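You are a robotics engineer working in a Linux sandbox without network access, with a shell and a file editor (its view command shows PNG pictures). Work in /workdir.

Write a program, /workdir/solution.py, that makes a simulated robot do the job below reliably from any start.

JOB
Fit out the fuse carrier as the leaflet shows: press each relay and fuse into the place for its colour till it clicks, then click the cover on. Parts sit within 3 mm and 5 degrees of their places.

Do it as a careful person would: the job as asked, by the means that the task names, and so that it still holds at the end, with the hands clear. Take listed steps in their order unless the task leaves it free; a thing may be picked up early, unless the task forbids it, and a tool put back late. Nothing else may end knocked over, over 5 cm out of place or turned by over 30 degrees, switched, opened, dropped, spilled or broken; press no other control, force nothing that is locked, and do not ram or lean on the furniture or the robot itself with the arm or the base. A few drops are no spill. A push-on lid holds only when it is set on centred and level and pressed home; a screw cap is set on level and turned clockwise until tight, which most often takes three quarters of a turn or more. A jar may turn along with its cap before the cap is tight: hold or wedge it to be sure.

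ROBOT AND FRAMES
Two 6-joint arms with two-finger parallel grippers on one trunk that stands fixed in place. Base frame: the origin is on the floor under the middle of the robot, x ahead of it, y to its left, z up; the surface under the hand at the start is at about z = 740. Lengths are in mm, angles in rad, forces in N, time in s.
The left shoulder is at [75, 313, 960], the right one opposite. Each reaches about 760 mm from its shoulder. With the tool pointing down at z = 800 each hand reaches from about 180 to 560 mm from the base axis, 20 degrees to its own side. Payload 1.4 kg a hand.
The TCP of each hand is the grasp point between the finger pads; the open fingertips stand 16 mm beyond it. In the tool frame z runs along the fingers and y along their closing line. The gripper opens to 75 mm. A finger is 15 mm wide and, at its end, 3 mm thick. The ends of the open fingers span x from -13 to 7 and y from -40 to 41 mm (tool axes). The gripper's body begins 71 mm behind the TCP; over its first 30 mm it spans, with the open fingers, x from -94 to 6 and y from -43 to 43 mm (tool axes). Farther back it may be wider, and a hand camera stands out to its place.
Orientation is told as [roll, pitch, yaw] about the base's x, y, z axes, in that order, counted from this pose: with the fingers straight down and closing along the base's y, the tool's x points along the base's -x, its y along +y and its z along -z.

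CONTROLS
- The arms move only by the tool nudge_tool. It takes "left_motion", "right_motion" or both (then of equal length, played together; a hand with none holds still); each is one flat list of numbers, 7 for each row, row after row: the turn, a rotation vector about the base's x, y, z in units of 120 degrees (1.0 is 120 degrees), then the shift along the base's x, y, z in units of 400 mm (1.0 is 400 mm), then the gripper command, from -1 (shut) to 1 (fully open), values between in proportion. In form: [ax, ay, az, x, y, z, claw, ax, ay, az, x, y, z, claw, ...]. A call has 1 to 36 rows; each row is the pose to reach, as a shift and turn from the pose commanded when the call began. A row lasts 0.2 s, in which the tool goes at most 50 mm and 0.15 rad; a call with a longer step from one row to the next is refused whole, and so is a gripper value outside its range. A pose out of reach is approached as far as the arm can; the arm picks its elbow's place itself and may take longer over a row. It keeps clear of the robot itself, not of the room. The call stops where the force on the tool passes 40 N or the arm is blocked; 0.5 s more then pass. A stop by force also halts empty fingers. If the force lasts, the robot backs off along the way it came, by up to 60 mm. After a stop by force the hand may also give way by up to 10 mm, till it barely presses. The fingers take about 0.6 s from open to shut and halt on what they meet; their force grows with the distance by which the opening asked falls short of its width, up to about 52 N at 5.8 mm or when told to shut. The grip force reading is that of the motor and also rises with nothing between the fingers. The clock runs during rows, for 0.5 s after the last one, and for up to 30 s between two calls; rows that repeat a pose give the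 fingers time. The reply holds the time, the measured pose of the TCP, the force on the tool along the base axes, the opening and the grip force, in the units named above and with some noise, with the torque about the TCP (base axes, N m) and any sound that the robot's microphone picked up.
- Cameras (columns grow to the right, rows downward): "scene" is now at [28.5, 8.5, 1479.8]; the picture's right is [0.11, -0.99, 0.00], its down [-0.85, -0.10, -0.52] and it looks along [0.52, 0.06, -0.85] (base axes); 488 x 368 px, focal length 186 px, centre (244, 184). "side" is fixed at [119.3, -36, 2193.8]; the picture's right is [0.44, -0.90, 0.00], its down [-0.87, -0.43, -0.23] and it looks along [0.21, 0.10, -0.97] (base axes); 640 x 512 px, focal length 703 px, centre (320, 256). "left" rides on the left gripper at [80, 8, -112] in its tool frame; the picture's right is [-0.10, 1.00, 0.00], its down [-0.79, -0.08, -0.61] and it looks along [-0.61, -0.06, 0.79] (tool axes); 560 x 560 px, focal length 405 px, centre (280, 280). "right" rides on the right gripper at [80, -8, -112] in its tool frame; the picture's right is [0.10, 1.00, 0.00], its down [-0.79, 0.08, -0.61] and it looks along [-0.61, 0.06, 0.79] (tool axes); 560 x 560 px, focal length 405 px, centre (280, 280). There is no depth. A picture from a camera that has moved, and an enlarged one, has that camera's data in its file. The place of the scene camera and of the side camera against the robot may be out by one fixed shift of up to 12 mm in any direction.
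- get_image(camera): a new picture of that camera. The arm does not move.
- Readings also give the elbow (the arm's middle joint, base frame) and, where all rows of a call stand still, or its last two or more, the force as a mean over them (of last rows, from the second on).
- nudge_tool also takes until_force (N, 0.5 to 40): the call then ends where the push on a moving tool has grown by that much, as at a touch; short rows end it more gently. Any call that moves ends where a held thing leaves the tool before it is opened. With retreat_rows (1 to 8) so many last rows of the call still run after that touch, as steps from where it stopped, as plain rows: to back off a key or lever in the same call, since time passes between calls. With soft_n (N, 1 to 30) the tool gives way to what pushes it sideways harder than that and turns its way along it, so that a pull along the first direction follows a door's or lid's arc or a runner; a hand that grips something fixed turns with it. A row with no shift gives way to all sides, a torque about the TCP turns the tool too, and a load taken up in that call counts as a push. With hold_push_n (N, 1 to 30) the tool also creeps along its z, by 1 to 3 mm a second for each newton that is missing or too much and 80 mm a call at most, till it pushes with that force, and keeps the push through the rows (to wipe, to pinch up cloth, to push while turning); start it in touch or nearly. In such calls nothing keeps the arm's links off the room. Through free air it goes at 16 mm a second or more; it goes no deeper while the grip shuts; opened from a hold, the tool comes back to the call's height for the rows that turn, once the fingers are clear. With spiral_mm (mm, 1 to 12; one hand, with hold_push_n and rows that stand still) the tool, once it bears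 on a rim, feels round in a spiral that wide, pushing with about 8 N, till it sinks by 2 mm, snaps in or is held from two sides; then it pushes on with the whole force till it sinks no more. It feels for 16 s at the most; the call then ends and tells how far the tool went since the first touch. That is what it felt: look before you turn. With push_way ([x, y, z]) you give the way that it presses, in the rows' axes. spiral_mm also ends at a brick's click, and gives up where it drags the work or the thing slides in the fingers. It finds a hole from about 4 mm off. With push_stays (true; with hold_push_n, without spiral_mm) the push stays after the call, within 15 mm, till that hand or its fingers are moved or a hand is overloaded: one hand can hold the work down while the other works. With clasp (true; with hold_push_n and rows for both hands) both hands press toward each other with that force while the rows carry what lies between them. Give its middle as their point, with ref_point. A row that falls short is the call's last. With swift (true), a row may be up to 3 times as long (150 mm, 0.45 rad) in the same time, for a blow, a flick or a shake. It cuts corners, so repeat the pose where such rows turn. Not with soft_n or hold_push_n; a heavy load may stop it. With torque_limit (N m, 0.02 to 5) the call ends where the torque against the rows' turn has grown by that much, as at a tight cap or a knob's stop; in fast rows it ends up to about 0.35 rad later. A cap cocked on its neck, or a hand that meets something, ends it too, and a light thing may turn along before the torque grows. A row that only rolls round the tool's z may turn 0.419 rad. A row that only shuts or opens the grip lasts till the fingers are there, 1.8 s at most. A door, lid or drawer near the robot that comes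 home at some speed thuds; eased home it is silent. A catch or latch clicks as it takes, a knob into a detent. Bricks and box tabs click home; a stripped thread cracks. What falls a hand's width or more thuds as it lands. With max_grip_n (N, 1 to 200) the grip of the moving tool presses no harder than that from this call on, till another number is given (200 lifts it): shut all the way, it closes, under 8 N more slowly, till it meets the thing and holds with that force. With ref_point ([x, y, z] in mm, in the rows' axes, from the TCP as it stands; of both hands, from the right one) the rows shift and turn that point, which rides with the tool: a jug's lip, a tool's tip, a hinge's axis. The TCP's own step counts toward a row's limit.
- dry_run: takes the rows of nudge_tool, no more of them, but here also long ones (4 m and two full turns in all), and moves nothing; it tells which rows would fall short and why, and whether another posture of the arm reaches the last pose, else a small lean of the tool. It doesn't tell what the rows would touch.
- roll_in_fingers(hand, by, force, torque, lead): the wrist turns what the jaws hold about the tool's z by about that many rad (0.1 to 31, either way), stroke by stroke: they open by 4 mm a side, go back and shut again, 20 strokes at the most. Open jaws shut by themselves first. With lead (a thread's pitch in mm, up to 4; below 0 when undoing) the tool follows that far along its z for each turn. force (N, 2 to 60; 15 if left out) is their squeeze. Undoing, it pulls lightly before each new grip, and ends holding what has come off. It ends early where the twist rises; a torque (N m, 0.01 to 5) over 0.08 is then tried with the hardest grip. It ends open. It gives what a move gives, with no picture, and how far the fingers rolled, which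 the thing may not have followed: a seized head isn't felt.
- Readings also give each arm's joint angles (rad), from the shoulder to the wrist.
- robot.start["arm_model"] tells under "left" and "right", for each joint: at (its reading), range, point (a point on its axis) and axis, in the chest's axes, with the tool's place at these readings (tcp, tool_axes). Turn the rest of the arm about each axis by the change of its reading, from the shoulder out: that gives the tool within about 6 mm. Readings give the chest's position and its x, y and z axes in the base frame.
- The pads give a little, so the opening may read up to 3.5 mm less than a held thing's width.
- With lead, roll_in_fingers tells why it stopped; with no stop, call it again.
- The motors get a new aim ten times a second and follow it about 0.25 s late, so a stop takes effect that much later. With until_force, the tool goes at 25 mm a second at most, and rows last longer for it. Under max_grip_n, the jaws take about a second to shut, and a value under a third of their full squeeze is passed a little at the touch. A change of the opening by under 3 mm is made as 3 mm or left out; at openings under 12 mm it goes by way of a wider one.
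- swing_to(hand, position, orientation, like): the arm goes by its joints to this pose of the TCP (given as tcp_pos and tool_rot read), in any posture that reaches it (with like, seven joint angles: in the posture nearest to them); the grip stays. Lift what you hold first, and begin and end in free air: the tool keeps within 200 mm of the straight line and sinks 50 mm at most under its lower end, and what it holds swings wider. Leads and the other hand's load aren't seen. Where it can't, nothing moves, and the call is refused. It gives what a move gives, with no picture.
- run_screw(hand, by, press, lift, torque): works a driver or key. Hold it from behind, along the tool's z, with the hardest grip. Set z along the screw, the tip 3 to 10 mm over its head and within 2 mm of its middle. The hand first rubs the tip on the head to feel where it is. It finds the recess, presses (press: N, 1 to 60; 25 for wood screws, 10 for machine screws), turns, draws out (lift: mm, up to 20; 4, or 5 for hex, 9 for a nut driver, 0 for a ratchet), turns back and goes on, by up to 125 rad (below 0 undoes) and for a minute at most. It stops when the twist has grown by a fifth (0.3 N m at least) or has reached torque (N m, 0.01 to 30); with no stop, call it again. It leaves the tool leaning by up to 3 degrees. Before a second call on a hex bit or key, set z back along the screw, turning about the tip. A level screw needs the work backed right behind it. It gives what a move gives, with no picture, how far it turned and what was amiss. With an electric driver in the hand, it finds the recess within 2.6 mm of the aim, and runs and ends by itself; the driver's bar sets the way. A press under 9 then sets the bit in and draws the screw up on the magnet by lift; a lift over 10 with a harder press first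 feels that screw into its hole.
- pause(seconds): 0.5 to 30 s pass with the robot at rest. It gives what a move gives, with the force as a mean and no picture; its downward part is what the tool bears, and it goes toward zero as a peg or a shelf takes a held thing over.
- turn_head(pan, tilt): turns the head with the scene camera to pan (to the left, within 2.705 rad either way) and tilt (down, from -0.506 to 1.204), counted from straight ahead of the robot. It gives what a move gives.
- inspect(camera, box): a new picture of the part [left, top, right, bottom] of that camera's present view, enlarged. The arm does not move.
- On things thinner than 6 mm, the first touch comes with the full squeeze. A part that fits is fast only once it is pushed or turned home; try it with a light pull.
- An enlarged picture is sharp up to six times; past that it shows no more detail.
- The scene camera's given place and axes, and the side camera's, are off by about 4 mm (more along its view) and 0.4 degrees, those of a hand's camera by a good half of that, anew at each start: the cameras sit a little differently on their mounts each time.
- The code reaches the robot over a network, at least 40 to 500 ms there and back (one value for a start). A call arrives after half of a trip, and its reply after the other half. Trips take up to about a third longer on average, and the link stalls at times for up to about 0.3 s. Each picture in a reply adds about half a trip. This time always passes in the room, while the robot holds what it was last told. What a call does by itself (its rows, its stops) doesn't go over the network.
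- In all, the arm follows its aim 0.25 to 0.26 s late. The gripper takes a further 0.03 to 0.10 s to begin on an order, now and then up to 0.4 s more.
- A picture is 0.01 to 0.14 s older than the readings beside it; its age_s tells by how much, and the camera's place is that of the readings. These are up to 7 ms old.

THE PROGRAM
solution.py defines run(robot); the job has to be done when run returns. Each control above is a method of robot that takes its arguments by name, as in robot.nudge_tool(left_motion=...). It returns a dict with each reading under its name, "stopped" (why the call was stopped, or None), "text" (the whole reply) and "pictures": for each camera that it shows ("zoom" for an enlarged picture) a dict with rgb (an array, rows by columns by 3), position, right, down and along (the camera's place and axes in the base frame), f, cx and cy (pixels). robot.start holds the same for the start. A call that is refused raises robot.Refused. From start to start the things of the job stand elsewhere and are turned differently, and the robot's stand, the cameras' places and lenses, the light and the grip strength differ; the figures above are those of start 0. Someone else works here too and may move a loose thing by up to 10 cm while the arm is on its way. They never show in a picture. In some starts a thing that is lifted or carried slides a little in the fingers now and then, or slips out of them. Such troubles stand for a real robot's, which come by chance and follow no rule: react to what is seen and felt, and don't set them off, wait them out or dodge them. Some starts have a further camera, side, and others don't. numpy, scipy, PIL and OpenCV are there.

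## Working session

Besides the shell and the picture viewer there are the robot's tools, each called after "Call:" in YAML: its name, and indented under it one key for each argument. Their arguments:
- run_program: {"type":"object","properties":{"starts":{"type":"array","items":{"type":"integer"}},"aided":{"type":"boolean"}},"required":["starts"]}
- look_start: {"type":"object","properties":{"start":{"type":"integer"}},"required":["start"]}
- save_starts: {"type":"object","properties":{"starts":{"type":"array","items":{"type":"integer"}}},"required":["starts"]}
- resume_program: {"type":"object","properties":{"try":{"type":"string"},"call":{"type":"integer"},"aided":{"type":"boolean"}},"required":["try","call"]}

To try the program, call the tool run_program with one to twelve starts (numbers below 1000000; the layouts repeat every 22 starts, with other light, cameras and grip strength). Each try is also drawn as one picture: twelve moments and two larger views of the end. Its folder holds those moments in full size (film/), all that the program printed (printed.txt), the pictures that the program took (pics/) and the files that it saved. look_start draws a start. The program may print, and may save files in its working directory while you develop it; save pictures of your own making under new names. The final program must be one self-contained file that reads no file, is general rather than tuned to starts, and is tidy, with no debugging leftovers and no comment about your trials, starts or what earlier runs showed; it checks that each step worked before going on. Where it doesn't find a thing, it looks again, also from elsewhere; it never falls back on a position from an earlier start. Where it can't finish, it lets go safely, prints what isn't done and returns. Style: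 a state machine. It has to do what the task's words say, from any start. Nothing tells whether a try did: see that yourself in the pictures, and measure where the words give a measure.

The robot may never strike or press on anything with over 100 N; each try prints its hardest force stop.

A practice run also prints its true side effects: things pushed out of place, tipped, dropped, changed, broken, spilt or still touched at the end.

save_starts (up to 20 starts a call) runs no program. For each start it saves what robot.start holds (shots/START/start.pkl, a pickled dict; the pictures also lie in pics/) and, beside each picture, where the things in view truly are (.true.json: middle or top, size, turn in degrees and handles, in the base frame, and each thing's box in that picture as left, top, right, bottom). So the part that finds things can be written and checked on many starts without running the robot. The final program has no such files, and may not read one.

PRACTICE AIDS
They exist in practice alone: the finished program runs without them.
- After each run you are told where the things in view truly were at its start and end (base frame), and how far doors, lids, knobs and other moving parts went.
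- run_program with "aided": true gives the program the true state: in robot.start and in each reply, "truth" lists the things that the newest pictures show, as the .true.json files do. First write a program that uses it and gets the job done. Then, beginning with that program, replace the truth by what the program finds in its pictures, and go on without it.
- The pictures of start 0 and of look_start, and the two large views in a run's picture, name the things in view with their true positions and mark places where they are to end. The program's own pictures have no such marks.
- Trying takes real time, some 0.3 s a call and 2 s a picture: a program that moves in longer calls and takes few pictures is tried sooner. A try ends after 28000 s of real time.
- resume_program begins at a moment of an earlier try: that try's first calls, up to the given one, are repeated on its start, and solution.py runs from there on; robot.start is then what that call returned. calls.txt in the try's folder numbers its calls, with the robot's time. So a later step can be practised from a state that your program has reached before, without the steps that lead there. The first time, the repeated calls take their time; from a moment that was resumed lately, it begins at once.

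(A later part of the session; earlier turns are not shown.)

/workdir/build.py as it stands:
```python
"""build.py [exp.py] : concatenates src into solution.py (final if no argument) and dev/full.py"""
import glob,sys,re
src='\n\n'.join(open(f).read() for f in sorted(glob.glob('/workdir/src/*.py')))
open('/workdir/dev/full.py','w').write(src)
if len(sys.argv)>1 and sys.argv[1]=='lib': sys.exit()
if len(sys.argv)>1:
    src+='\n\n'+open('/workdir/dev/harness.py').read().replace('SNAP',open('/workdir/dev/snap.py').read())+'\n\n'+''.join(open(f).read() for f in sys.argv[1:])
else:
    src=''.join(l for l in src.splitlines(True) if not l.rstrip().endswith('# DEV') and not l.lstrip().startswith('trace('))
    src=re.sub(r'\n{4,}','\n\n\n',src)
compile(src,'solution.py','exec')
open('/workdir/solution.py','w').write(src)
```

Call:
run_program:
  starts: [111,112,113,114,115,116,117,118,119,120,121]

```text
start 111: the program ran to its end; ended at 2470 s after 1341 calls; force stops 1, the hardest at 42 N; side effects: none; picture: runs/044_start111/film.png
truly, at the start (base frame, mm): blade fuse middle [392.0, 106.0, 744.0], turned 13.0 degrees; blade fuse middle [228.0, 147.0, 744.0], turned 1.0 degrees; blade fuse middle [622.0, 140.0, 744.0], turned 83.0 degrees; blade fuse middle [493.0, 127.0, 749.0], turned 94.0 degrees; blade fuse middle [604.0, 347.0, 744.0], turned 148.0 degrees; blade fuse middle [582.0, 221.0, 744.0], turned 167.0 degrees; blade fuse middle [378.0, 378.0, 744.0], turned 175.0 degrees; blade fuse middle [382.0, 29.0, 744.0], turned 162.0 degrees; relay middle [636.0, -53.0, 752.0], turned 152.0 degrees; relay middle [321.0, -326.0, 752.0], turned 86.0 degrees; relay middle [288.0, -185.0, 752.0], turned -61.0 degrees; relay middle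 [418.0, -341.0, 752.0], turned 54.0 degrees; fuse cover middle [652.0, -286.0, 773.0], turned -1.0 degrees; fuse rack middle [472.0, 235.0, 750.0], turned -86.0 degrees; relay rack middle [476.0, -337.0, 750.0], turned -86.0 degrees
truly, at the end (base frame, mm): blade fuse middle [483.0, 63.0, 785.0], turned -86.0 degrees; blade fuse middle [485.0, 35.0, 785.0], turned 94.0 degrees; blade fuse middle [487.0, 7.0, 785.0], turned 94.0 degrees; blade fuse middle [495.0, -105.0, 785.0], turned 94.0 degrees; blade fuse middle [491.0, -49.0, 785.0], turned -86.0 degrees; blade fuse middle [493.0, -77.0, 785.0], turned 94.0 degrees; blade fuse middle [489.0, -21.0, 785.0], turned 94.0 degrees; blade fuse middle [497.0, -133.0, 785.0], turned -86.0 degrees; relay middle [545.0, -59.0, 789.0], turned 94.0 degrees; relay middle [541.0, -3.0, 789.0], turned 94.0 degrees; relay middle [537.0, 53.0, 789.0], turned 94.0 degrees; relay middle [548.0, -115.0, 789.0], turned 93.0 degrees; fuse cover middle [516.0, -33.0, 806.0], turned 94.0 degrees
Done: all relays and fuses and the cover are home.

start 112: the program ran to its end; ended at 1754 s after 1013 calls; force stops 0; side effects: none; picture: runs/044_start112/film.png
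truly, at the start (base frame, mm): blade fuse middle [557.0, 598.0, 744.0], turned -22.0 degrees; blade fuse middle [229.0, 336.0, 744.0], turned -147.0 degrees; blade fuse middle [569.0, 384.0, 744.0], turned -17.0 degrees; blade fuse middle [341.0, 358.0, 744.0], turned 71.0 degrees; blade fuse middle [589.0, 296.0, 744.0], turned 93.0 degrees; blade fuse middle [569.0, 491.0, 744.0], turned -158.0 degrees; blade fuse middle [415.0, 335.0, 750.0], turned 85.0 degrees; blade fuse middle [290.0, 169.0, 744.0], turned 12.0 degrees; relay middle [255.0, -121.0, 752.0], turned 146.0 degrees; relay middle [557.0, -70.0, 752.0], turned -85.0 degrees; relay middle [346.0, 112.0, 752.0], turned -92.0 degrees; relay middle [598.0, 161.0, 752.0], turned 155.0 degrees; fuse cover middle [702.0, -185.0, 773.0], turned -179.0 degrees; relay rack middle [444.0, -111.0, 750.0], turned -85.0 degrees; fuse rack middle [424.0, 459.0, 750.0], turned -85.0 degrees
truly, at the end (base frame, mm): blade fuse middle [453.0, 149.0, 785.0], turned -85.0 degrees; blade fuse middle [458.0, 93.0, 785.0], turned -85.0 degrees; blade fuse middle [445.0, 232.0, 785.0], turned 95.0 degrees; blade fuse middle [448.0, 204.0, 785.0], turned -85.0 degrees; blade fuse middle [450.0, 177.0, 785.0], turned -85.0 degrees; blade fuse middle [439.0, 288.0, 785.0], turned -85.0 degrees; blade fuse middle [456.0, 121.0, 785.0], turned -85.0 degrees; blade fuse middle [442.0, 260.0, 785.0], turned -85.0 degrees; relay middle [503.0, 168.0, 789.0], turned 96.0 degrees; relay middle [499.0, 223.0, 789.0], turned 96.0 degrees; relay middle [493.0, 279.0, 789.0], turned 96.0 degrees; relay middle [509.0, 112.0, 789.0], turned 96.0 degrees; fuse cover middle [475.0, 193.0, 806.0], turned -85.0 degrees; fuse rack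 middle [424.0, 459.0, 750.0], turned -85.0 degrees
Done: all relays and fuses and the cover are home.

start 113: the program ran to its end; ended at 1559 s after 947 calls; force stops 0; side effects: none; picture: runs/044_start113/film.png
truly, at the start (base frame, mm): blade fuse middle [366.0, 216.0, 747.0], turned -167.0 degrees; blade fuse middle [261.0, 152.0, 744.0], turned -121.0 degrees; blade fuse middle [550.0, 166.0, 748.0], turned 13.0 degrees; blade fuse middle [289.0, 394.0, 744.0], turned -10.0 degrees; blade fuse middle [348.0, 154.0, 744.0], turned 86.0 degrees; blade fuse middle [295.0, 253.0, 744.0], turned 172.0 degrees; blade fuse middle [559.0, 278.0, 744.0], turned 20.0 degrees; blade fuse middle [498.0, 494.0, 744.0], turned -55.0 degrees; relay middle [320.0, -3.0, 752.0], turned -71.0 degrees; relay middle [392.0, -215.0, 752.0], turned 170.0 degrees; relay middle [751.0, -75.0, 752.0], turned 108.0 degrees; relay middle [319.0, 84.0, 752.0], turned 72.0 degrees; fuse cover middle [692.0, -224.0, 773.0], turned 173.0 degrees; fuse rack middle [390.0, 385.0, 750.0], turned -77.0 degrees; relay rack middle [479.0, -179.0, 750.0], turned -77.0 degrees
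truly, at the end (base frame, mm): blade fuse middle [457.0, 80.0, 785.0], turned 103.0 degrees; blade fuse middle [469.0, 26.0, 785.0], turned 103.0 degrees; blade fuse middle [439.0, 162.0, 785.0], turned -77.0 degrees; blade fuse middle [463.0, 53.0, 785.0], turned -77.0 degrees; blade fuse middle [451.0, 108.0, 785.0], turned 103.0 degrees; blade fuse middle [426.0, 217.0, 785.0], turned -77.0 degrees; blade fuse middle [445.0, 135.0, 785.0], turned -77.0 degrees; blade fuse middle [433.0, 190.0, 785.0], turned 103.0 degrees; relay middle [481.0, 215.0, 789.0], turned 103.0 degrees; relay middle [493.0, 160.0, 789.0], turned 103.0 degrees; relay middle [505.0, 105.0, 789.0], turned 103.0 degrees; relay middle [518.0, 51.0, 789.0], turned 103.0 degrees; fuse cover middle [473.0, 127.0, 806.0], turned -77.0 degrees; fuse rack middle [390.0, 385.0, 750.0], turned -77.0 degrees
Done: all relays and fuses and the cover are home.

start 114: the program ran to its end; ended at 1491 s after 1134 calls; force stops 0; side effects: none; picture: runs/044_start114/film.png
truly, at the start (base frame, mm): blade fuse middle [599.0, 259.0, 744.0], turned 83.0 degrees; blade fuse middle [324.0, 180.0, 744.0], turned 88.0 degrees; blade fuse middle [582.0, 92.0, 744.0], turned -162.0 degrees; blade fuse middle [366.0, 127.0, 744.0], turned -102.0 degrees; blade fuse middle [344.0, 22.0, 744.0], turned -103.0 degrees; blade fuse middle [611.0, 5.0, 744.0], turned -68.0 degrees; blade fuse middle [383.0, 207.0, 744.0], turned 105.0 degrees; blade fuse middle [442.0, 180.0, 749.0], turned 92.0 degrees; relay middle [393.0, -70.0, 752.0], turned 9.0 degrees; relay middle [382.0, -284.0, 752.0], turned -143.0 degrees; relay middle [322.0, -408.0, 752.0], turned -95.0 degrees;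 relay middle [256.0, -164.0, 752.0], turned 16.0 degrees; fuse cover middle [634.0, -397.0, 773.0], turned -115.0 degrees; relay rack middle [445.0, -284.0, 750.0], turned -88.0 degrees; fuse rack middle [460.0, 287.0, 750.0], turned -88.0 degrees
truly, at the end (base frame, mm): blade fuse middle [470.0, -25.0, 785.0], turned 92.0 degrees; blade fuse middle [466.0, 87.0, 785.0], turned 92.0 degrees; blade fuse middle [467.0, 59.0, 785.0], turned -88.0 degrees; blade fuse middle [468.0, 31.0, 785.0], turned -88.0 degrees; blade fuse middle [469.0, 3.0, 785.0], turned 92.0 degrees; blade fuse middle [465.0, 115.0, 785.0], turned -88.0 degrees; blade fuse middle [471.0, -53.0, 785.0], turned 92.0 degrees; blade fuse middle [472.0, -81.0, 785.0], turned 92.0 degrees; relay middle [522.0, -9.0, 789.0], turned -88.0 degrees; relay middle [520.0, 47.0, 789.0], turned 93.0 degrees; relay middle [517.0, 103.0, 789.0], turned 92.0 degrees; relay middle [524.0, -65.0, 789.0], turned 92.0 degrees; fuse cover middle [494.0, 18.0, 806.0], turned -88.0 degrees; relay rack middle [445.0, -284.0, 750.0], turned -88.0 degrees
Done: all relays and fuses and the cover are home.

start 115: the program ran to its end; ended at 1544 s after 1118 calls; force stops 0; side effects: none; picture: runs/044_start115/film.png
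truly, at the start (base frame, mm): blade fuse middle [507.0, 133.0, 744.0], turned -13.0 degrees; blade fuse middle [571.0, 396.0, 744.0], turned 55.0 degrees; blade fuse middle [374.0, 69.0, 744.0], turned 119.0 degrees; blade fuse middle [706.0, 290.0, 744.0], turned 153.0 degrees; blade fuse middle [632.0, 198.0, 744.0], turned -133.0 degrees; blade fuse middle [638.0, -63.0, 744.0], turned 174.0 degrees; blade fuse middle [398.0, -58.0, 744.0], turned 49.0 degrees; blade fuse middle [588.0, -31.0, 744.0], turned -73.0 degrees; relay middle [287.0, -47.0, 752.0], turned 131.0 degrees; relay middle [313.0, -373.0, 752.0], turned -1.0 degrees; relay middle [618.0, -121.0, 752.0], turned 39.0 degrees; relay middle [321.0, -294.0, 752.0], turned 136.0 degrees; fuse cover middle [580.0, -384.0, 773.0], turned 78.0 degrees; relay rack middle [401.0, -334.0, 750.0], turned -96.0 degrees; fuse rack middle [500.0, 228.0, 750.0], turned -96.0 degrees
truly, at the end (base frame, mm): blade fuse middle [464.0, -82.0, 785.0], turned 84.0 degrees; blade fuse middle [477.0, 29.0, 785.0], turned -96.0 degrees; blade fuse middle [473.0, 1.0, 785.0], turned 84.0 degrees; blade fuse middle [461.0, -110.0, 785.0], turned 84.0 degrees; blade fuse middle [467.0, -54.0, 785.0], turned -96.0 degrees; blade fuse middle [480.0, 57.0, 785.0], turned 84.0 degrees; blade fuse middle [470.0, -26.0, 785.0], turned 84.0 degrees; blade fuse middle [458.0, -138.0, 785.0], turned 84.0 degrees; relay middle [531.0, 37.0, 789.0], turned 84.0 degrees; relay middle [524.0, -18.0, 789.0], turned 83.0 degrees; relay middle [518.0, -74.0, 789.0], turned 83.0 degrees; relay middle [512.0, -130.0, 789.0], turned -97.0 degrees; fuse cover middle [494.0, -43.0, 806.0], turned 84.0 degrees; relay rack middle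 [401.0, -334.0, 750.0], turned -96.0 degrees
Done: all relays and fuses and the cover are home.

start 116: the program ran to its end; ended at 1743 s after 1133 calls; force stops 0; side effects: none; picture: runs/044_start116/film.png
truly, at the start (base frame, mm): blade fuse middle [434.0, 239.0, 744.0], turned -59.0 degrees; blade fuse middle [706.0, -13.0, 744.0], turned 169.0 degrees; blade fuse middle [489.0, 59.0, 744.0], turned 163.0 degrees; blade fuse middle [404.0, 72.0, 744.0], turned 62.0 degrees; blade fuse middle [654.0, -158.0, 744.0], turned -88.0 degrees; blade fuse middle [523.0, 107.0, 746.0], turned 123.0 degrees; blade fuse middle [367.0, -16.0, 744.0], turned -44.0 degrees; blade fuse middle [721.0, 88.0, 744.0], turned 82.0 degrees; relay middle [328.0, -381.0, 752.0], turned 93.0 degrees; relay middle [376.0, -116.0, 752.0], turned -33.0 degrees; relay middle [337.0, -166.0, 752.0], turned 87.0 degrees; relay middle [612.0, -221.0, 754.0], turned 78.0 degrees; fuse cover middle [602.0, -482.0, 773.0], turned -119.0 degrees; relay rack middle [438.0, -360.0, 750.0], turned -101.0 degrees; fuse rack middle [584.0, 191.0, 750.0], turned -101.0 degrees
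truly, at the end (base frame, mm): blade fuse middle [549.0, 23.0, 785.0], turned 79.0 degrees; blade fuse middle [510.0, -169.0, 785.0], turned 79.0 degrees; blade fuse middle [538.0, -32.0, 785.0], turned -101.0 degrees; blade fuse middle [533.0, -59.0, 785.0], turned 79.0 degrees; blade fuse middle [527.0, -87.0, 785.0], turned -101.0 degrees; blade fuse middle [522.0, -114.0, 785.0], turned 79.0 degrees; blade fuse middle [516.0, -142.0, 785.0], turned 79.0 degrees; blade fuse middle [544.0, -4.0, 785.0], turned 79.0 degrees; relay middle [576.0, -111.0, 789.0], turned 79.0 degrees; relay middle [587.0, -56.0, 789.0], turned 78.0 degrees; relay middle [598.0, -1.0, 789.0], turned 80.0 degrees; relay middle [565.0, -166.0, 789.0], turned 78.0 degrees; fuse cover middle [555.0, -78.0, 806.0], turned -101.0 degrees; relay rack middle [438.0, -360.0, 750.0], turned -101.0 degrees
Done: all relays and fuses and the cover are home.

start 117: the program ran to its end; ended at 1733 s after 985 calls; force stops 0; side effects: none; picture: runs/044_start117/film.png
truly, at the start (base frame, mm): blade fuse middle [452.0, 407.0, 744.0], turned -173.0 degrees; blade fuse middle [677.0, -6.0, 744.0], turned 114.0 degrees; blade fuse middle [337.0, -24.0, 744.0], turned -176.0 degrees; blade fuse middle [505.0, 281.0, 744.0], turned -60.0 degrees; blade fuse middle [574.0, 191.0, 744.0], turned 88.0 degrees; blade fuse middle [306.0, 152.0, 744.0], turned 144.0 degrees; blade fuse middle [290.0, 276.0, 744.0], turned -164.0 degrees; blade fuse middle [584.0, 254.0, 744.0], turned 17.0 degrees; relay middle [393.0, -22.0, 752.0], turned 21.0 degrees; relay middle [393.0, -204.0, 752.0], turned -106.0 degrees; relay middle [644.0, -182.0, 752.0], turned 31.0 degrees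; relay middle [393.0, 95.0, 752.0], turned 101.0 degrees; fuse cover middle [744.0, -341.0, 773.0], turned -53.0 degrees; fuse rack middle [441.0, 238.0, 750.0], turned -75.0 degrees; relay rack middle [546.0, -309.0, 750.0], turned -75.0 degrees
truly, at the end (base frame, mm): blade fuse middle [513.0, -51.0, 785.0], turned -75.0 degrees; blade fuse middle [527.0, -105.0, 785.0], turned 105.0 degrees; blade fuse middle [492.0, 30.0, 785.0], turned -75.0 degrees; blade fuse middle [499.0, 3.0, 785.0], turned -75.0 degrees; blade fuse middle [506.0, -24.0, 785.0], turned 105.0 degrees; blade fuse middle [478.0, 84.0, 785.0], turned 105.0 degrees; blade fuse middle [521.0, -78.0, 785.0], turned 105.0 degrees; blade fuse middle [485.0, 57.0, 785.0], turned -75.0 degrees; relay middle [533.0, 84.0, 789.0], turned 105.0 degrees; relay middle [547.0, 30.0, 789.0], turned 105.0 degrees; relay middle [561.0, -24.0, 789.0], turned 105.0 degrees; relay middle [575.0, -78.0, 789.0], turned 105.0 degrees; fuse cover middle [528.0, -4.0, 806.0], turned -76.0 degrees
Done: all relays and fuses and the cover are home.

start 118: the program ran to its end; ended at 1757 s after 1096 calls; force stops 0; side effects: none; picture: runs/044_start118/film.png
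truly, at the start (base frame, mm): blade fuse middle [540.0, 125.0, 744.0], turned 178.0 degrees; blade fuse middle [706.0, 217.0, 744.0], turned -25.0 degrees; blade fuse middle [700.0, 147.0, 744.0], turned -33.0 degrees; blade fuse middle [425.0, 263.0, 744.0], turned 113.0 degrees; blade fuse middle [389.0, -24.0, 744.0], turned -162.0 degrees; blade fuse middle [523.0, 377.0, 744.0], turned 121.0 degrees; blade fuse middle [638.0, -15.0, 747.0], turned -8.0 degrees; blade fuse middle [432.0, 53.0, 744.0], turned -114.0 degrees; relay middle [401.0, -171.0, 752.0], turned -160.0 degrees; relay middle [360.0, -422.0, 752.0], turned -127.0 degrees; relay middle [480.0, -212.0, 755.0], turned -135.0 degrees; relay middle [529.0, -498.0, 752.0], turned 177.0 degrees; fuse cover middle [649.0, -355.0, 773.0], turned -7.0 degrees; relay rack middle [442.0, -337.0, 750.0], turned -98.0 degrees; fuse rack middle [559.0, 222.0, 750.0], turned -98.0 degrees
truly, at the end (base frame, mm): blade fuse middle [513.0, -87.0, 785.0], turned 82.0 degrees; blade fuse middle [505.0, -142.0, 785.0], turned 82.0 degrees; blade fuse middle [526.0, -4.0, 785.0], turned -98.0 degrees; blade fuse middle [522.0, -31.0, 785.0], turned 82.0 degrees; blade fuse middle [518.0, -59.0, 785.0], turned 82.0 degrees; blade fuse middle [534.0, 52.0, 785.0], turned 82.0 degrees; blade fuse middle [510.0, -115.0, 785.0], turned 82.0 degrees; blade fuse middle [530.0, 24.0, 785.0], turned -98.0 degrees; relay middle [584.0, 30.0, 789.0], turned 82.0 degrees; relay middle [576.0, -25.0, 789.0], turned 82.0 degrees; relay middle [568.0, -81.0, 789.0], turned 82.0 degrees; relay middle [560.0, -136.0, 789.0], turned 81.0 degrees; fuse cover middle [545.0, -49.0, 806.0], turned 82.0 degrees; relay rack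 middle [442.0, -337.0, 750.0], turned -98.0 degrees
Done: all relays and fuses and the cover are home.

start 119: the program ran to its end; ended at 1871 s after 1095 calls; force stops 0; side effects: none; picture: runs/044_start119/film.png
truly, at the start (base frame, mm): blade fuse middle [567.0, 358.0, 744.0], turned 116.0 degrees; blade fuse middle [633.0, 272.0, 744.0], turned 71.0 degrees; blade fuse middle [366.0, 115.0, 744.0], turned -52.0 degrees; blade fuse middle [594.0, 210.0, 744.0], turned 108.0 degrees; blade fuse middle [652.0, 130.0, 744.0], turned -119.0 degrees; blade fuse middle [293.0, 202.0, 744.0], turned 124.0 degrees; blade fuse middle [358.0, 198.0, 744.0], turned -75.0 degrees; blade fuse middle [644.0, 1.0, 744.0], turned -55.0 degrees; relay middle [261.0, -245.0, 752.0], turned -163.0 degrees; relay middle [336.0, -75.0, 752.0], turned 156.0 degrees; relay middle [277.0, -359.0, 752.0], turned -123.0 degrees; relay middle [327.0, -8.0, 752.0], turned 92.0 degrees; fuse cover middle [623.0, -414.0, 773.0], turned 159.0 degrees; fuse rack middle [505.0, 219.0, 750.0], turned -96.0 degrees; relay rack middle [408.0, -344.0, 750.0], turned -96.0 degrees
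truly, at the end (base frame, mm): blade fuse middle [485.0, 48.0, 785.0], turned -96.0 degrees; blade fuse middle [482.0, 20.0, 785.0], turned 84.0 degrees; blade fuse middle [479.0, -8.0, 785.0], turned -96.0 degrees; blade fuse middle [467.0, -119.0, 785.0], turned -96.0 degrees; blade fuse middle [473.0, -63.0, 785.0], turned -96.0 degrees; blade fuse middle [470.0, -91.0, 785.0], turned 84.0 degrees; blade fuse middle [476.0, -35.0, 785.0], turned -96.0 degrees; blade fuse middle [463.0, -147.0, 785.0], turned 84.0 degrees; relay middle [524.0, -83.0, 789.0], turned -96.0 degrees; relay middle [530.0, -28.0, 789.0], turned 84.0 degrees; relay middle [536.0, 28.0, 789.0], turned 84.0 degrees; relay middle [518.0, -139.0, 789.0], turned 84.0 degrees; fuse cover middle [500.0, -52.0, 806.0], turned -96.0 degrees; relay rack middle [408.0, -344.0, 750.0], turned -96.0 degrees
Done: all relays and fuses and the cover are home.

start 120: the program ran to its end; ended at 1201 s after 893 calls; force stops 0; side effects: fuse cover is still touched; picture: runs/044_start120/film.png
truly, at the start (base frame, mm): blade fuse middle [389.0, 332.0, 744.0], turned -157.0 degrees; blade fuse middle [382.0, 94.0, 744.0], turned -68.0 degrees; blade fuse middle [556.0, 465.0, 744.0], turned -96.0 degrees; blade fuse middle [305.0, 311.0, 744.0], turned -91.0 degrees; blade fuse middle [438.0, -9.0, 744.0], turned 107.0 degrees; blade fuse middle [453.0, 114.0, 744.0], turned 139.0 degrees; blade fuse middle [466.0, 204.0, 744.0], turned -170.0 degrees; blade fuse middle [570.0, 224.0, 750.0], turned 88.0 degrees; relay middle [484.0, 58.0, 754.0], turned -94.0 degrees; relay middle [358.0, -90.0, 752.0], turned -169.0 degrees; relay middle [366.0, -223.0, 752.0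], turned 149.0 degrees; relay middle [475.0, -406.0, 752.0], turned 148.0 degrees; fuse cover middle [764.0, -322.0, 773.0], turned 20.0 degrees; fuse rack middle [551.0, 337.0, 750.0], turned -92.0 degrees; relay rack middle [501.0, -232.0, 750.0], turned -92.0 degrees
truly, at the end (base frame, mm): blade fuse middle [545.0, 165.0, 785.0], turned -92.0 degrees; blade fuse middle [545.0, 137.0, 785.0], turned -92.0 degrees; blade fuse middle [544.0, 109.0, 785.0], turned 88.0 degrees; blade fuse middle [544.0, 81.0, 785.0], turned 89.0 degrees; blade fuse middle [543.0, 53.0, 785.0], turned -92.0 degrees; blade fuse middle [542.0, 25.0, 785.0], turned 88.0 degrees; blade fuse middle [541.0, -3.0, 785.0], turned -92.0 degrees; blade fuse middle [541.0, -31.0, 785.0], turned 89.0 degrees; relay middle [599.0, 149.0, 789.0], turned -91.0 degrees; relay middle [597.0, 94.0, 789.0], turned 88.0 degrees; relay middle [594.0, 38.0, 789.0], turned 88.0 degrees; relay middle [594.0, -18.0, 789.0], turned 88.0 degrees; fuse cover middle [741.0, -329.0, 859.0], turned 19.0 degrees; relay rack middle [501.0, -232.0, 750.0], turned -92.0 degrees; leaflet middle [872.0, 24.0, 873.0], turned -91.0 degrees
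Not done: cover. Last trouble: no free spot in reach.

start 121: the program ran to its end; ended at 1486 s after 1013 calls; force stops 0; side effects: none; picture: runs/044_start121/film.png
truly, at the start (base frame, mm): blade fuse middle [264.0, 271.0, 744.0], turned 112.0 degrees; blade fuse middle [337.0, 360.0, 744.0], turned 62.0 degrees; blade fuse middle [342.0, 292.0, 744.0], turned -23.0 degrees; blade fuse middle [509.0, 437.0, 744.0], turned -144.0 degrees; blade fuse middle [586.0, 164.0, 744.0], turned 148.0 degrees; blade fuse middle [342.0, 161.0, 744.0], turned -143.0 degrees; blade fuse middle [590.0, 103.0, 744.0], turned -40.0 degrees; blade fuse middle [627.0, 31.0, 744.0], turned 110.0 degrees; relay middle [407.0, -281.0, 752.0], turned -173.0 degrees; relay middle [336.0, -164.0, 752.0], turned -101.0 degrees; relay middle [501.0, -160.0, 754.0], turned -11.0 degrees; relay middle [576.0, -152.0, 755.0], turned 72.0 degrees; fuse cover middle [697.0, -327.0, 773.0], turned 47.0 degrees; fuse rack middle [456.0, 278.0, 750.0], turned -84.0 degrees; relay rack middle [484.0, -293.0, 750.0], turned -84.0 degrees
truly, at the end (base frame, mm): blade fuse middle [489.0, -33.0, 785.0], turned 96.0 degrees; blade fuse middle [477.0, 79.0, 785.0], turned 96.0 degrees; blade fuse middle [480.0, 51.0, 785.0], turned 96.0 degrees; blade fuse middle [483.0, 23.0, 785.0], turned -84.0 degrees; blade fuse middle [486.0, -5.0, 785.0], turned 96.0 degrees; blade fuse middle [474.0, 107.0, 785.0], turned 96.0 degrees; blade fuse middle [492.0, -60.0, 785.0], turned -84.0 degrees; blade fuse middle [495.0, -88.0, 785.0], turned 96.0 degrees; relay middle [528.0, 99.0, 789.0], turned 97.0 degrees; relay middle [534.0, 43.0, 789.0], turned 97.0 degrees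; relay middle [540.0, -13.0, 789.0], turned 97.0 degrees; relay middle [547.0, -68.0, 789.0], turned 96.0 degrees; fuse cover middle [510.0, 12.0, 806.0], turned 96.0 degrees
Done: all relays and fuses and the cover are home.
```

View /workdir/runs/044_start120/film.png

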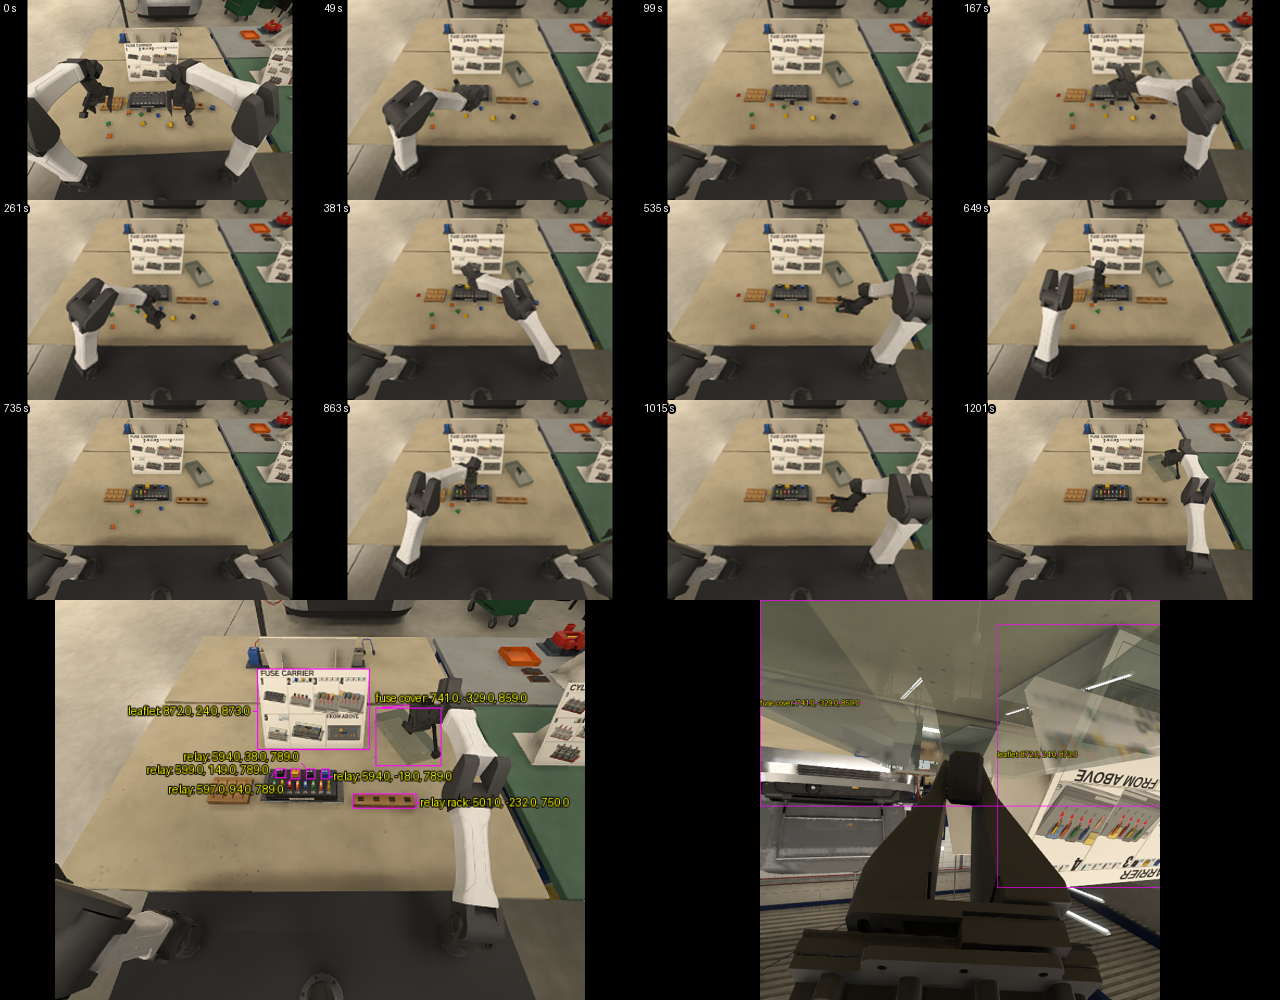

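```bash
cd /workdir && tail -75 runs/044_start120/calls.txt | cut -c1-150; ls runs/044_start120 runs/044_start120/pics | tail -12; cat dev/harness.py dev/snap.py
```

```text
819 1111.2 s nudge_tool
820 1111.9 s swing_to
821 1112.0 s inspect
822 1114.7 s nudge_tool
823 1115.5 s swing_to
824 1117.4 s nudge_tool
825 1117.5 s inspect
826 1117.7 s get_image
827 1119.4 s nudge_tool
828 1120.4 s nudge_tool
829 1121.5 s nudge_tool
830 1123.5 s nudge_tool
831 1126.1 s nudge_tool
832 1131.0 s nudge_tool
833 1132.4 s nudge_tool
834 1134.6 s nudge_tool
835 1134.7 s get_image
836 1134.9 s inspect
837 1140.2 s nudge_tool
838 1141.0 s swing_to
839 1141.0 s inspect
840 1141.2 s inspect
841 1141.3 s inspect
842 1141.5 s inspect
843 1141.7 s inspect
844 1141.8 s inspect
845 1142.0 s inspect
846 1142.1 s inspect
847 1142.2 s inspect
848 1142.4 s inspect
849 1142.5 s inspect
850 1142.7 s inspect
851 1142.9 s get_image
852 1143.0 s inspect
853 1143.1 s inspect
854 1143.2 s inspect
855 1143.4 s inspect
856 1143.5 s inspect
857 1143.7 s inspect
858 1143.8 s inspect
859 1143.9 s inspect
860 1144.0 s inspect
861 1144.2 s inspect
862 1144.3 s inspect
863 1144.4 s inspect
864 1144.6 s inspect
865 1144.7 s inspect
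866 1144.8 s inspect
867 1151.0 s nudge_tool
868 1151.8 s swing_to
869 1151.9 s inspect
870 1153.9 s nudge_tool
871 1155.1 s nudge_tool
872 1156.5 s nudge_tool
873 1158.0 s nudge_tool
874 1160.2 s nudge_tool
875 1161.2 s nudge_tool
876 1163.5 s nudge_tool
877 1163.6 s inspect
878 1167.5 s nudge_tool
879 1167.6 s inspect
880 1171.4 s nudge_tool
881 1171.5 s inspect
882 1174.8 s inspect
883 1176.6 s inspect
884 1179.7 s inspect
885 1181.5 s inspect
886 1184.6 s inspect
887 1186.3 s inspect
888 1189.4 s inspect
889 1191.1 s inspect
890 1194.2 s inspect
891 1196.0 s inspect
892 1199.4 s inspect
893 1201.2 s inspect
939_zoom.json
939_zoom.png
940_zoom.json
940_zoom.png
941_zoom.json
941_zoom.png
942_zoom.json
942_zoom.png
943_zoom.json
943_zoom.png
944_zoom.json
944_zoom.png
import pickle as _pk, time as _time, os as _os
np.set_printoptions(precision=2, suppress=True, linewidth=250)
_LOG = open('log.txt', 'w'); _N = [0]; _T0 = _time.time(); _CALLS = [0]; _TRUTH = [None]
_os.makedirs('views', exist_ok=True)
def trace(*w):
    if w and isinstance(w[0], str) and w[0] == 'view':
        v, rig = w[1:]; _N[0] += 1; v.n = _N[0]
        d = dict(v.__dict__); d['rgb'] = cv2.imencode('.png', np.clip(v.rgb[..., ::-1]*.8, 0, 255).round().astype(np.uint8), [cv2.IMWRITE_PNG_COMPRESSION, 1])[1]
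        if v.free is not None: d['free'] = cv2.imencode('.png', v.free)[1]
        d['arms'] = {a.name: dict(joints=a.joints, drift=a.drift, tool=a.tool, width=a.width, hold=a.hold, mount=a.mount) for a in rig.arms}
        d['gain'] = 1.25; d['truth'] = _TRUTH[0]; d['call'] = _CALLS[0]
        _pk.dump(d, open(f'views/{_N[0]:04d}.pkl', 'wb')); return
    s = ' '.join(f'{x:.2f}' if isinstance(x, (float, np.floating)) else ' '.join(str(x).split()) if isinstance(x, np.ndarray) else str(x) for x in w)
    print(f'c{_CALLS[0]} v{_N[0]} {_time.time()-_T0:.0f}s {s}', file=_LOG, flush=True)
_call = Rig.call
def _logged(self, control, **k):
    _CALLS[0] += 1
    r = _call(self, control, **k)
    _TRUTH[0] = r.get('truth', _TRUTH[0])
    x = [l for l in r['text'].split('\n') if not l.startswith(('left_', 'right_', 't:', 'chest', 'head', 'right joints', 'left joints', 'stopped in', 'stops so far'))]
    if x and control not in ('inspect', 'get_image'): trace('  TEXT', ' | '.join(x)[:300])
    return r
Rig.call = _logged

import traceback as _tb, gzip as _gz, types as _ty
_os.makedirs('states', exist_ok=True)
_MOVES = open('moves.pkl', 'wb')
_send = Rig.send
def _sent(self, arm, aims, **k):
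    q0, a0, parts = arm.joints, arm.aim, None
    r = _send(self, arm, aims, **k)
    _pk.dump(dict(call=_CALLS[0], arm=arm.name, q0=q0, aim0=a0, aims=np.array(aims), q1=arm.joints, stopped=r, parts=parts, force=arm.force, torque=arm.torque, width=arm.width, opening=arm.opening, t=self.reply['t'], goal=getattr(arm, 'goal', None)), _MOVES); _MOVES.flush()
    arm.goal = None
    return r
Rig.send = _sent
_follow = Rig.follow
def _followed(self, arm, path, *a, **k):
    arm.goal = np.atleast_2d(path)[-1]
    return _follow(self, arm, path, *a, **k)
Rig.follow = _followed
SNAP
_trace = trace
def trace(*w):
    if w and isinstance(w[0], str) and w[0] == 'STATE' and JOB.calibrated:
        save_job(f'states/{_CALLS[0]:04d}_{w[1]}.pkl', JOB, globals())
        w += (f't={JOB.rig.reply["t"]:.0f}',)
    if w and isinstance(w[0], str) and w[0] == 'SETBACK' and not isinstance(w[1], Setback): _trace('CRASH', _tb.format_exc())
    _trace(*w)

def resumed(robot, path):
    job = load_job(path, robot, globals()); globals()['JOB'] = job
    name = _os.path.basename(path)[:-4]
    _CALLS[0] = int(name[:4]); job.state = State[name[5:]]
    _TRUTH[0] = robot.start.get('truth')
    return job

def finish_job(job):
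    try: job.run()
    except Exception:
        trace('CRASH', _tb.format_exc()); raise

def run(robot):
    job = Job(robot); globals()['JOB'] = job
    finish_job(job)

import pickle as _pk
def _named(G):
    d = {k: v for k, v in G.items() if isinstance(v, (type, G['Shape'])) and not k.startswith('_') and (not isinstance(v, type) or v.__module__ == G['Job'].__module__)}
    d.update({f'RACK{i}': r for i, r in enumerate(G['RACKS'])}); d.update({f'State.{s.name}': s for s in G['State']})
    return d
def save_job(path, job, G):
    ids = {id(v): k for k, v in _named(G).items()}; ids[id(job.rig.robot)] = 'robot'
    def make(cls): pass
    class P(_pk.Pickler):
        def persistent_id(self, o):
            if id(o) in ids: return ids[id(o)]
            if isinstance(o, np.ndarray) and o.ndim == 3 and o.shape[2] == 3 and o.size > 3e5:
                return ('img', o.dtype.str, cv2.imencode('.jpg', np.clip(o * .8, 0, 255).astype(np.uint8), [cv2.IMWRITE_JPEG_QUALITY, 60])[1].tobytes())
    P(open(path, 'wb')).dump(job)
def load_job(path, robot, G):
    named = _named(G); named['robot'] = robot; named.setdefault('Lag', type('Lag', (), {}))
    class U(_pk.Unpickler):
        def persistent_load(self, k):
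            if isinstance(k, tuple): return np.clip(cv2.imdecode(np.frombuffer(k[2], np.uint8), 1) * 1.25, 0, 255).astype(k[1])
            return named[k]
    job = U(open(path, 'rb')).load()
    job.__dict__.setdefault('effort', G['Counter']()); job.__dict__.setdefault('last_setback', None)
    for s in (job.scene.sockets if job.scene else []): s.__dict__.setdefault('dead_ends', [])
    if job.planner: job.planner.__dict__.setdefault('drags', [])
    return job
```

```bash
cd /workdir && cat dev/only.py dev/mid.py dev/short.py; cat src/h_robot.py
```

```text
_read = Job.read_leaflet
def _only(self):
    s = _read(self)
    self.scene.sockets = [k for k in self.scene.sockets if k.name in ONLY]
    return s
Job.read_leaflet = _only
MOST_EFFORT = 110
MOST_SETBACKS, MOST_STATES = 4, 75
# --------------------------------------------------------------- the robot

FULL_OPENING = 75.0
ROW_SHIFT, ROW_TURN, MOST_ROWS = 45.0, 0.135, 36
ROW_UNITS = np.array([400.0] * 3 + [120 * DEG] * 3)
# Prior spread of what is calibrated: joint offsets, sag, play, the camera's seat and the arm's stand.
ARM_PRIOR = np.array([[0.02, 0.02, 0.02, 0.05, 0.06, 0.06],
                      [1e-5, 0.01, 0.01, 0.01, 0.005, 1e-5],
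                      [0.002, 0.001, 0.001, 0.002, 0.003, 0.003],
                      [2.0, 2.0, 5.0, 0.004, 0.004, 0.004],
                      [4.0, 4.0, 2.0, 0.008, 0.008, 1e-5]])
# How far each joint rests short of its aim, without and with its load: always, and against the way that it went.
DROOP = np.array([[0.0, 2.3, -3.4, 0.5, 0.0, 0.0], [0.0, -4.0, 2.5, -2.8, -3.0, 0.0]]) / 1000
FRICTION = np.array([[3.3, 6.1, 3.1, 5.0, 3.6, 4.8], [0.0, 8.5, 3.3, 2.8, 8.4, 0.0]]) / 1000
WEIGHTS = {FUSE: 0.05, RELAY: 0.2, COVER: 1.5}   # N


def camera_pose(picture):
    axes = np.column_stack([picture["right"], picture["down"], picture["along"]])
    return pose(Rotation.from_matrix(axes).as_matrix(), picture["position"])


class Arm:
    """One arm's latest readings, and what calibration says about its true pose."""

    def __init__(self, name, start):
        self.name = name
        chest = pose(np.transpose(start["chest axes"]), start["chest position"])
        axis, shoulder = place(chest, start["arm_model"][name]["point"][:2])
        self.base = np.array([axis[0], axis[1], shoulder[2]])
        self.drawn_stand = shift(self.base)
        self.errors = np.zeros_like(ARM_PRIOR)
        self.drift = np.zeros(6)   # the way that each joint last went, from -1 to 1
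        self.joints = None
        self.read(start)
        self.aim = self.joints     # where the motors are told to go
        self.troubles = []         # postures in which a step has failed
        self.opening = self.width
        self.drawn_mount = inverse(forward(self.drawn_stand, self.joints)) @ camera_pose(start["pictures"][name])
        self.hand = Hand(self.drawn_mount)
        self.part = None           # what the hand holds
        self.hold = None           # and its pose in the tool frame

    def read(self, reply):
        turned = pose(Rotation.from_euler("xyz", reply[self.name + "_tool_rot"]).as_matrix())
        self.note_pose(shift(reply[self.name + "_tcp_pos"]) @ turned @ POINTING_DOWN)
        self.width, self.posture = reply[self.name + "_width"], reply[self.name + "_joint angles"]
        self.force = np.array(reply[self.name + "_contact_force"])  # DEV
        self.torque = np.array(reply[self.name + "_ft_torque"]) * 1000  # DEV

    def note_pose(self, reading):
        joints = solve_joints(self.drawn_stand, reading)
        if self.joints is not None:
            self.drift = np.clip(self.drift + (joints - self.joints) / 0.002, -1, 1)
        self.joints = joints

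    def misreading(self, joints, drift=0.0):
        return self.errors[0] + self.errors[1] * gravity_load(self.drawn_stand, joints) + self.errors[2] * drift

    def frames_at(self, joints, drift=0.0):
        return link_frames(self.stand, joints + self.misreading(joints, drift))

    def tool_at(self, joints, drift=0.0):
        return self.frames_at(joints, drift)[-1]

    def joints_for(self, tool):
        """The readings at which the tool truly has this pose."""
        joints = solve_joints(self.stand, tool)
        return joints - self.misreading(joints - self.errors[0])

    @property
    def tool(self):
        return self.tool_at(self.joints, self.drift)

    def solids(self, joints=None, loaded=False):
        """The bulk of the hand, of the arm's links and, if asked for, of what it holds."""
        frames = self.frames_at(self.joints if joints is None else joints, self.drift)
        load = self.part.shape.solids(frames[-1] @ self.hold) if loaded and self.part else []
        return self.hand.solids(self.spread, frames[-1]) + [link.at(f) for link, f in zip(LINKS, frames[1:])] + load

    @property
    def spread(self):
        """How far apart the pads are; on a held thing the opening reads less than that."""
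        if self.part is None:
            return self.width
        return (self.part.shape.high - self.part.shape.low)[np.abs(self.hold[1, :3]).argmax()]

    def lag(self, joints, way):
        """How far the joints stay short of their aims in each of these postures."""
        load = gravity_load(self.drawn_stand, joints)
        lag = DROOP[0] + DROOP[1] * load + (FRICTION[0] + FRICTION[1] * abs(load)) * way
        if self.part:
            middles = place(self.tool_at(joints) @ self.hold, self.part.shape.corners.mean(0))
            lag -= [self.strain(posture, middle, WEIGHTS[self.part.shape]) for posture, middle in zip(joints, middles)]
        return lag

    def awkwardness(self, joints):
        """A cost for postures near those that failed and near the joints' ends; infinite beyond the ends."""
        room = np.minimum(joints - JOINT_LOW, JOINT_HIGH - joints)
        cost = np.exp(-np.maximum(room, 0) / (0.1, 0.1, 0.3, 0.1, 0.1, 0.1)).sum(-1)
        cost += sum(0.7 * np.exp(-(length(joints - trouble) / 0.4) ** 2) for trouble in self.troubles)
        return np.where(room.min(-1) > 0.015, cost, np.inf)

    def strain(self, joints, point, force):
        """How far the soft joints must be aimed past a posture to push straight down at a point."""
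        return -force * jacobian(self.stand, joints + self.misreading(joints), point)[2] / STIFFNESS

    @property
    def mount(self):
        return self.drawn_mount @ from_twist(self.errors[3])

    @property
    def stand(self):
        return self.drawn_stand @ from_twist(self.errors[4])


class Rig:
    """The robot's controls, in terms of joint paths and calibrated pictures."""

    def __init__(self, robot):
        self.robot = robot
        self.arms = [Arm(name, robot.start) for name in ("left", "right")]
        self.lenses = dict(robot.start["pictures"])
        self.balance = {camera: np.ones(3) for camera in self.lenses}
        self.head_error = np.eye(4)
        self.reply = robot.start  # DEV
        self.clicks = 0
        self.popped = False   # a seated part has been heard to come unlatched

    def other(self, arm):
        return self.arms[arm is self.arms[0]]

    def call(self, control, **arguments):
        try:
            reply = getattr(self.robot, control)(**arguments)
        except self.robot.Refused as refusal:
            raise Setback(f"{control} was refused: {refusal}") from refusal
        if "left_tcp_pos" in reply:
            self.reply = reply  # DEV
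            for arm in self.arms:
                arm.read(reply)
        self.clicks += any(sound in reply["text"] for sound in ("click", "snap"))
        self.popped |= "pop" in reply["text"].partition("heard")[2]
        return reply

    # Pictures

    def lens(self, camera, frame=None):
        """A camera's whole field of view, as it stands or at a given pose, without a new picture."""
        picture = self.lenses[camera]
        if frame is None:
            arm = next((a for a in self.arms if a.name == camera), None)
            frame = arm.tool @ arm.mount if arm else camera_pose(picture) @ self.head_error
        return View(camera, picture["rgb"], picture["f"], np.array([picture["cx"], picture["cy"]]) - 0.5, frame)

    def picture(self, camera, box=None):
        """A new picture of a camera's view, or of a box in it, with its colour cast taken out."""
        if box is None:
            picture = self.call("get_image", camera=camera)["pictures"][camera]
        else:
            picture = self.call("inspect", camera=camera, box=[round(v) for v in box])["pictures"]["zoom"]
        view = View(camera, balanced(picture["rgb"], self.balance[camera]), picture["f"],
                    np.array([picture["cx"], picture["cy"]]) - 0.5, camera_pose(picture) @ self.head_error)
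        for arm in self.arms:
            if arm.name == camera:
                arm.note_pose(camera_pose(picture) @ inverse(arm.drawn_mount))
                view.frame = arm.tool @ arm.mount
        return view

    def look(self, camera, points=None):
        """A new picture, enlarged as far as still shows the given points, and exposed for the table."""
        box = None
        if points is not None:
            lens = self.lens(camera)
            pixels = np.clip(lens.pixels(points), 0, lens.size)
            size = lens.size * np.clip((np.ptp(pixels, axis=0) / lens.size).max(), 1 / 6, 1)
            corner = np.round(np.clip((pixels.min(0) + pixels.max(0) - size) / 2, 0, lens.size - np.ceil(size)))
            box = np.r_[corner, corner + size]
        view = self.picture(camera, box)
        small = cv2.resize(view.rgb, None, fx=0.2, fy=0.2, interpolation=cv2.INTER_AREA)
        table = small[likeness(small, "table") > 0.5, 1]
        if len(table) > 0.04 * small.size:
            view.rgb *= np.clip(TABLE_COLOUR[1] / np.percentile(table, 60), 0.7, 1.4)
        trace("view", view, self)
        return view

    def panorama(self, points, zoom=5):
        """One sharp head picture of all these points, put together from enlarged ones."""
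        wide = self.look("scene")
        pixels = np.clip(wide.pixels(points), 0, wide.size - 1)
        tile = wide.size // zoom
        low = np.minimum(np.floor(pixels.min(0)), wide.size - tile)
        span = np.maximum(np.ceil(pixels.max(0)) - low, tile)
        size = tuple((span * zoom).astype(int))
        whole = View("scene", None, wide.focal * zoom, (wide.centre - low + 0.5) * zoom - 0.5, wide.frame)

        def enlarged(view, image):
            factor = whole.focal / view.focal
            warp = np.column_stack([np.eye(2) * factor, whole.centre - view.centre * factor])
            return cv2.warpAffine(image, warp, size)

        whole.rgb = enlarged(wide, wide.rgb)
        starts = [np.linspace(0, s - t, int(np.ceil((s - 2) / (t - 2)))) for s, t in zip(span, tile)]
        for corner in np.round(low + np.column_stack(grid(*starts))):
            view = self.picture("scene", np.r_[corner, corner + tile])
            inside = enlarged(view, np.ones(view.rgb.shape[:2], np.float32)) > 0.999
            sharp = enlarged(view, view.rgb)[inside]
            whole.rgb[inside] = sharp * whole.rgb[inside].mean(0, float) / sharp.mean(0, float)
        trace("view", whole, self)
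        return whole

    def balance_on_table(self, views, level, blockers):
        """Set a camera's colour balance from the table in some of its pictures."""
        spots = corners(np.arange(250, 700, 12), np.arange(-450, 450, 12), level)
        colours = np.vstack([sample(blur(view.rgb, 1.5), view.pixels(spots))[
            view.shows(view.pixels(spots)) & ~hidden_by(blockers, spots, view.eye, 12)] for view in views])
        if len(colours) > 20:
            lit = colours[colours.sum(1) >= np.percentile(colours.sum(1), 25)]
            self.balance[views[0].camera] *= TABLE_COLOUR / np.median(lit, axis=0)

    def turn_head(self, pan, tilt):
        self.call("turn_head", pan=float(pan), tilt=float(tilt))
        self.call("pause", seconds=0.5)
        self.lenses["scene"] = self.call("get_image", camera="scene")["pictures"]["scene"]

    # Motion

    def send(self, arm, aims, **options):
        """Aim the joints at each of these in turn; tells why the arm stopped, if it did."""
        rows, last = [], arm.aim
        for aim in np.clip(aims, JOINT_LOW - (0, 0, 0.08, 0.01, 0, 0.02), JOINT_HIGH + (0, 0, 0, 0.01, 0, 0.02)):
            for count in itertools.count(1):
                stretch = np.linspace(last, aim, count + 1)
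                tools = forward(arm.drawn_stand, stretch)
                steps = offset_between(tools[:-1], tools[1:])
                if length(steps[:, :3]).max() < ROW_SHIFT and length(steps[:, 3:]).max() < ROW_TURN:
                    break
            rows.extend(stretch[1:])
            last = aim
        for first in range(0, len(rows), MOST_ROWS):
            batch = np.array(rows[first:first + MOST_ROWS])
            offsets = offset_between(forward(arm.drawn_stand, arm.aim), forward(arm.drawn_stand, batch)) / ROW_UNITS
            claw = np.full(len(batch), np.clip(2 * arm.opening / FULL_OPENING - 1, -1, 1))
            motion = np.column_stack([offsets[:, 3:], offsets[:, :3], claw]).ravel().tolist()
            reply = self.call("nudge_tool", **{arm.name + "_motion": motion}, **options)
            arm.aim = batch[-1]
            if reply["stopped"] or f"{arm.name} hand out of reach" in reply["text"]:
                stopped = reply["stopped"] or "the arm can't go there"
                trace("  stopped", arm.name, stopped)
                arm.aim = arm.joints
                return stopped
        return None

    def follow(self, arm, path, strain=0.0):
        """Go along a joint path, leading each joint by its lag."""
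        path = np.atleast_2d(path)
        steps = np.diff(np.vstack([arm.joints, path]), axis=0)
        ways = list(itertools.accumulate(steps / 0.004, lambda way, step: np.clip(way + step, -1, 1), initial=0))[1:]
        return self.send(arm, path + arm.lag(path, np.array(ways)) + strain)

    def glide(self, arm, tool, pace=8.0, force=0.0):
        """Move the tool in a straight line, `pace` mm a row, bearing down with a force, and ease it to rest."""
        start = arm.tool_at(arm.joints)
        offset = offset_between(start, tool)
        span = max(length(offset[:3]), 150 * length(offset[3:]), 1.0)
        left = [0.0, 0.4]
        while left[-1] < span:
            left.append(left[-1] + min(left[-1] + 0.2, pace))
        tools = moved(start, (1 - np.array(left[-2::-1]) / span)[:, None] * offset)
        path = arm.joints_for(tools)
        strain = [arm.strain(joints, place(at, FINGERTIP), force) for joints, at in zip(path, tools)] if force else 0.0
        return self.follow(arm, path, strain)

    def push(self, arm, tool, point, force):
        """From a touch, push straight down through a point toward a pose of the tool, and ease off again."""
        rising = np.linspace(0, 1, min(int(force / 1.5) + 2, 16))
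        shares = np.r_[rising[1:], 1, 1, rising[:0:-4], 0]
        path = np.tile(arm.joints_for(tool), (len(shares), 1))
        return self.follow(arm, path, np.outer(shares, arm.strain(arm.joints, point, force)))

    def anchor(self, arm):
        """In free air, tell the arm its aim outright, so that shifts count from a known pose again."""
        tool = forward(arm.drawn_stand, arm.aim)
        turned = Rotation.from_matrix((tool @ inverse(POINTING_DOWN))[:3, :3])
        with contextlib.suppress(Setback):
            self.call("swing_to", hand=arm.name, position=tool[:3, 3].tolist(),
                      orientation=turned.as_euler("xyz").tolist(), like=list(arm.posture))

    def set_opening(self, arm, opening, **options):
        arm.opening = opening
        return self.send(arm, [arm.aim], **options)
```

```bash
cd /workdir && python build.py dev/mid.py
```

```text
(no output)
```

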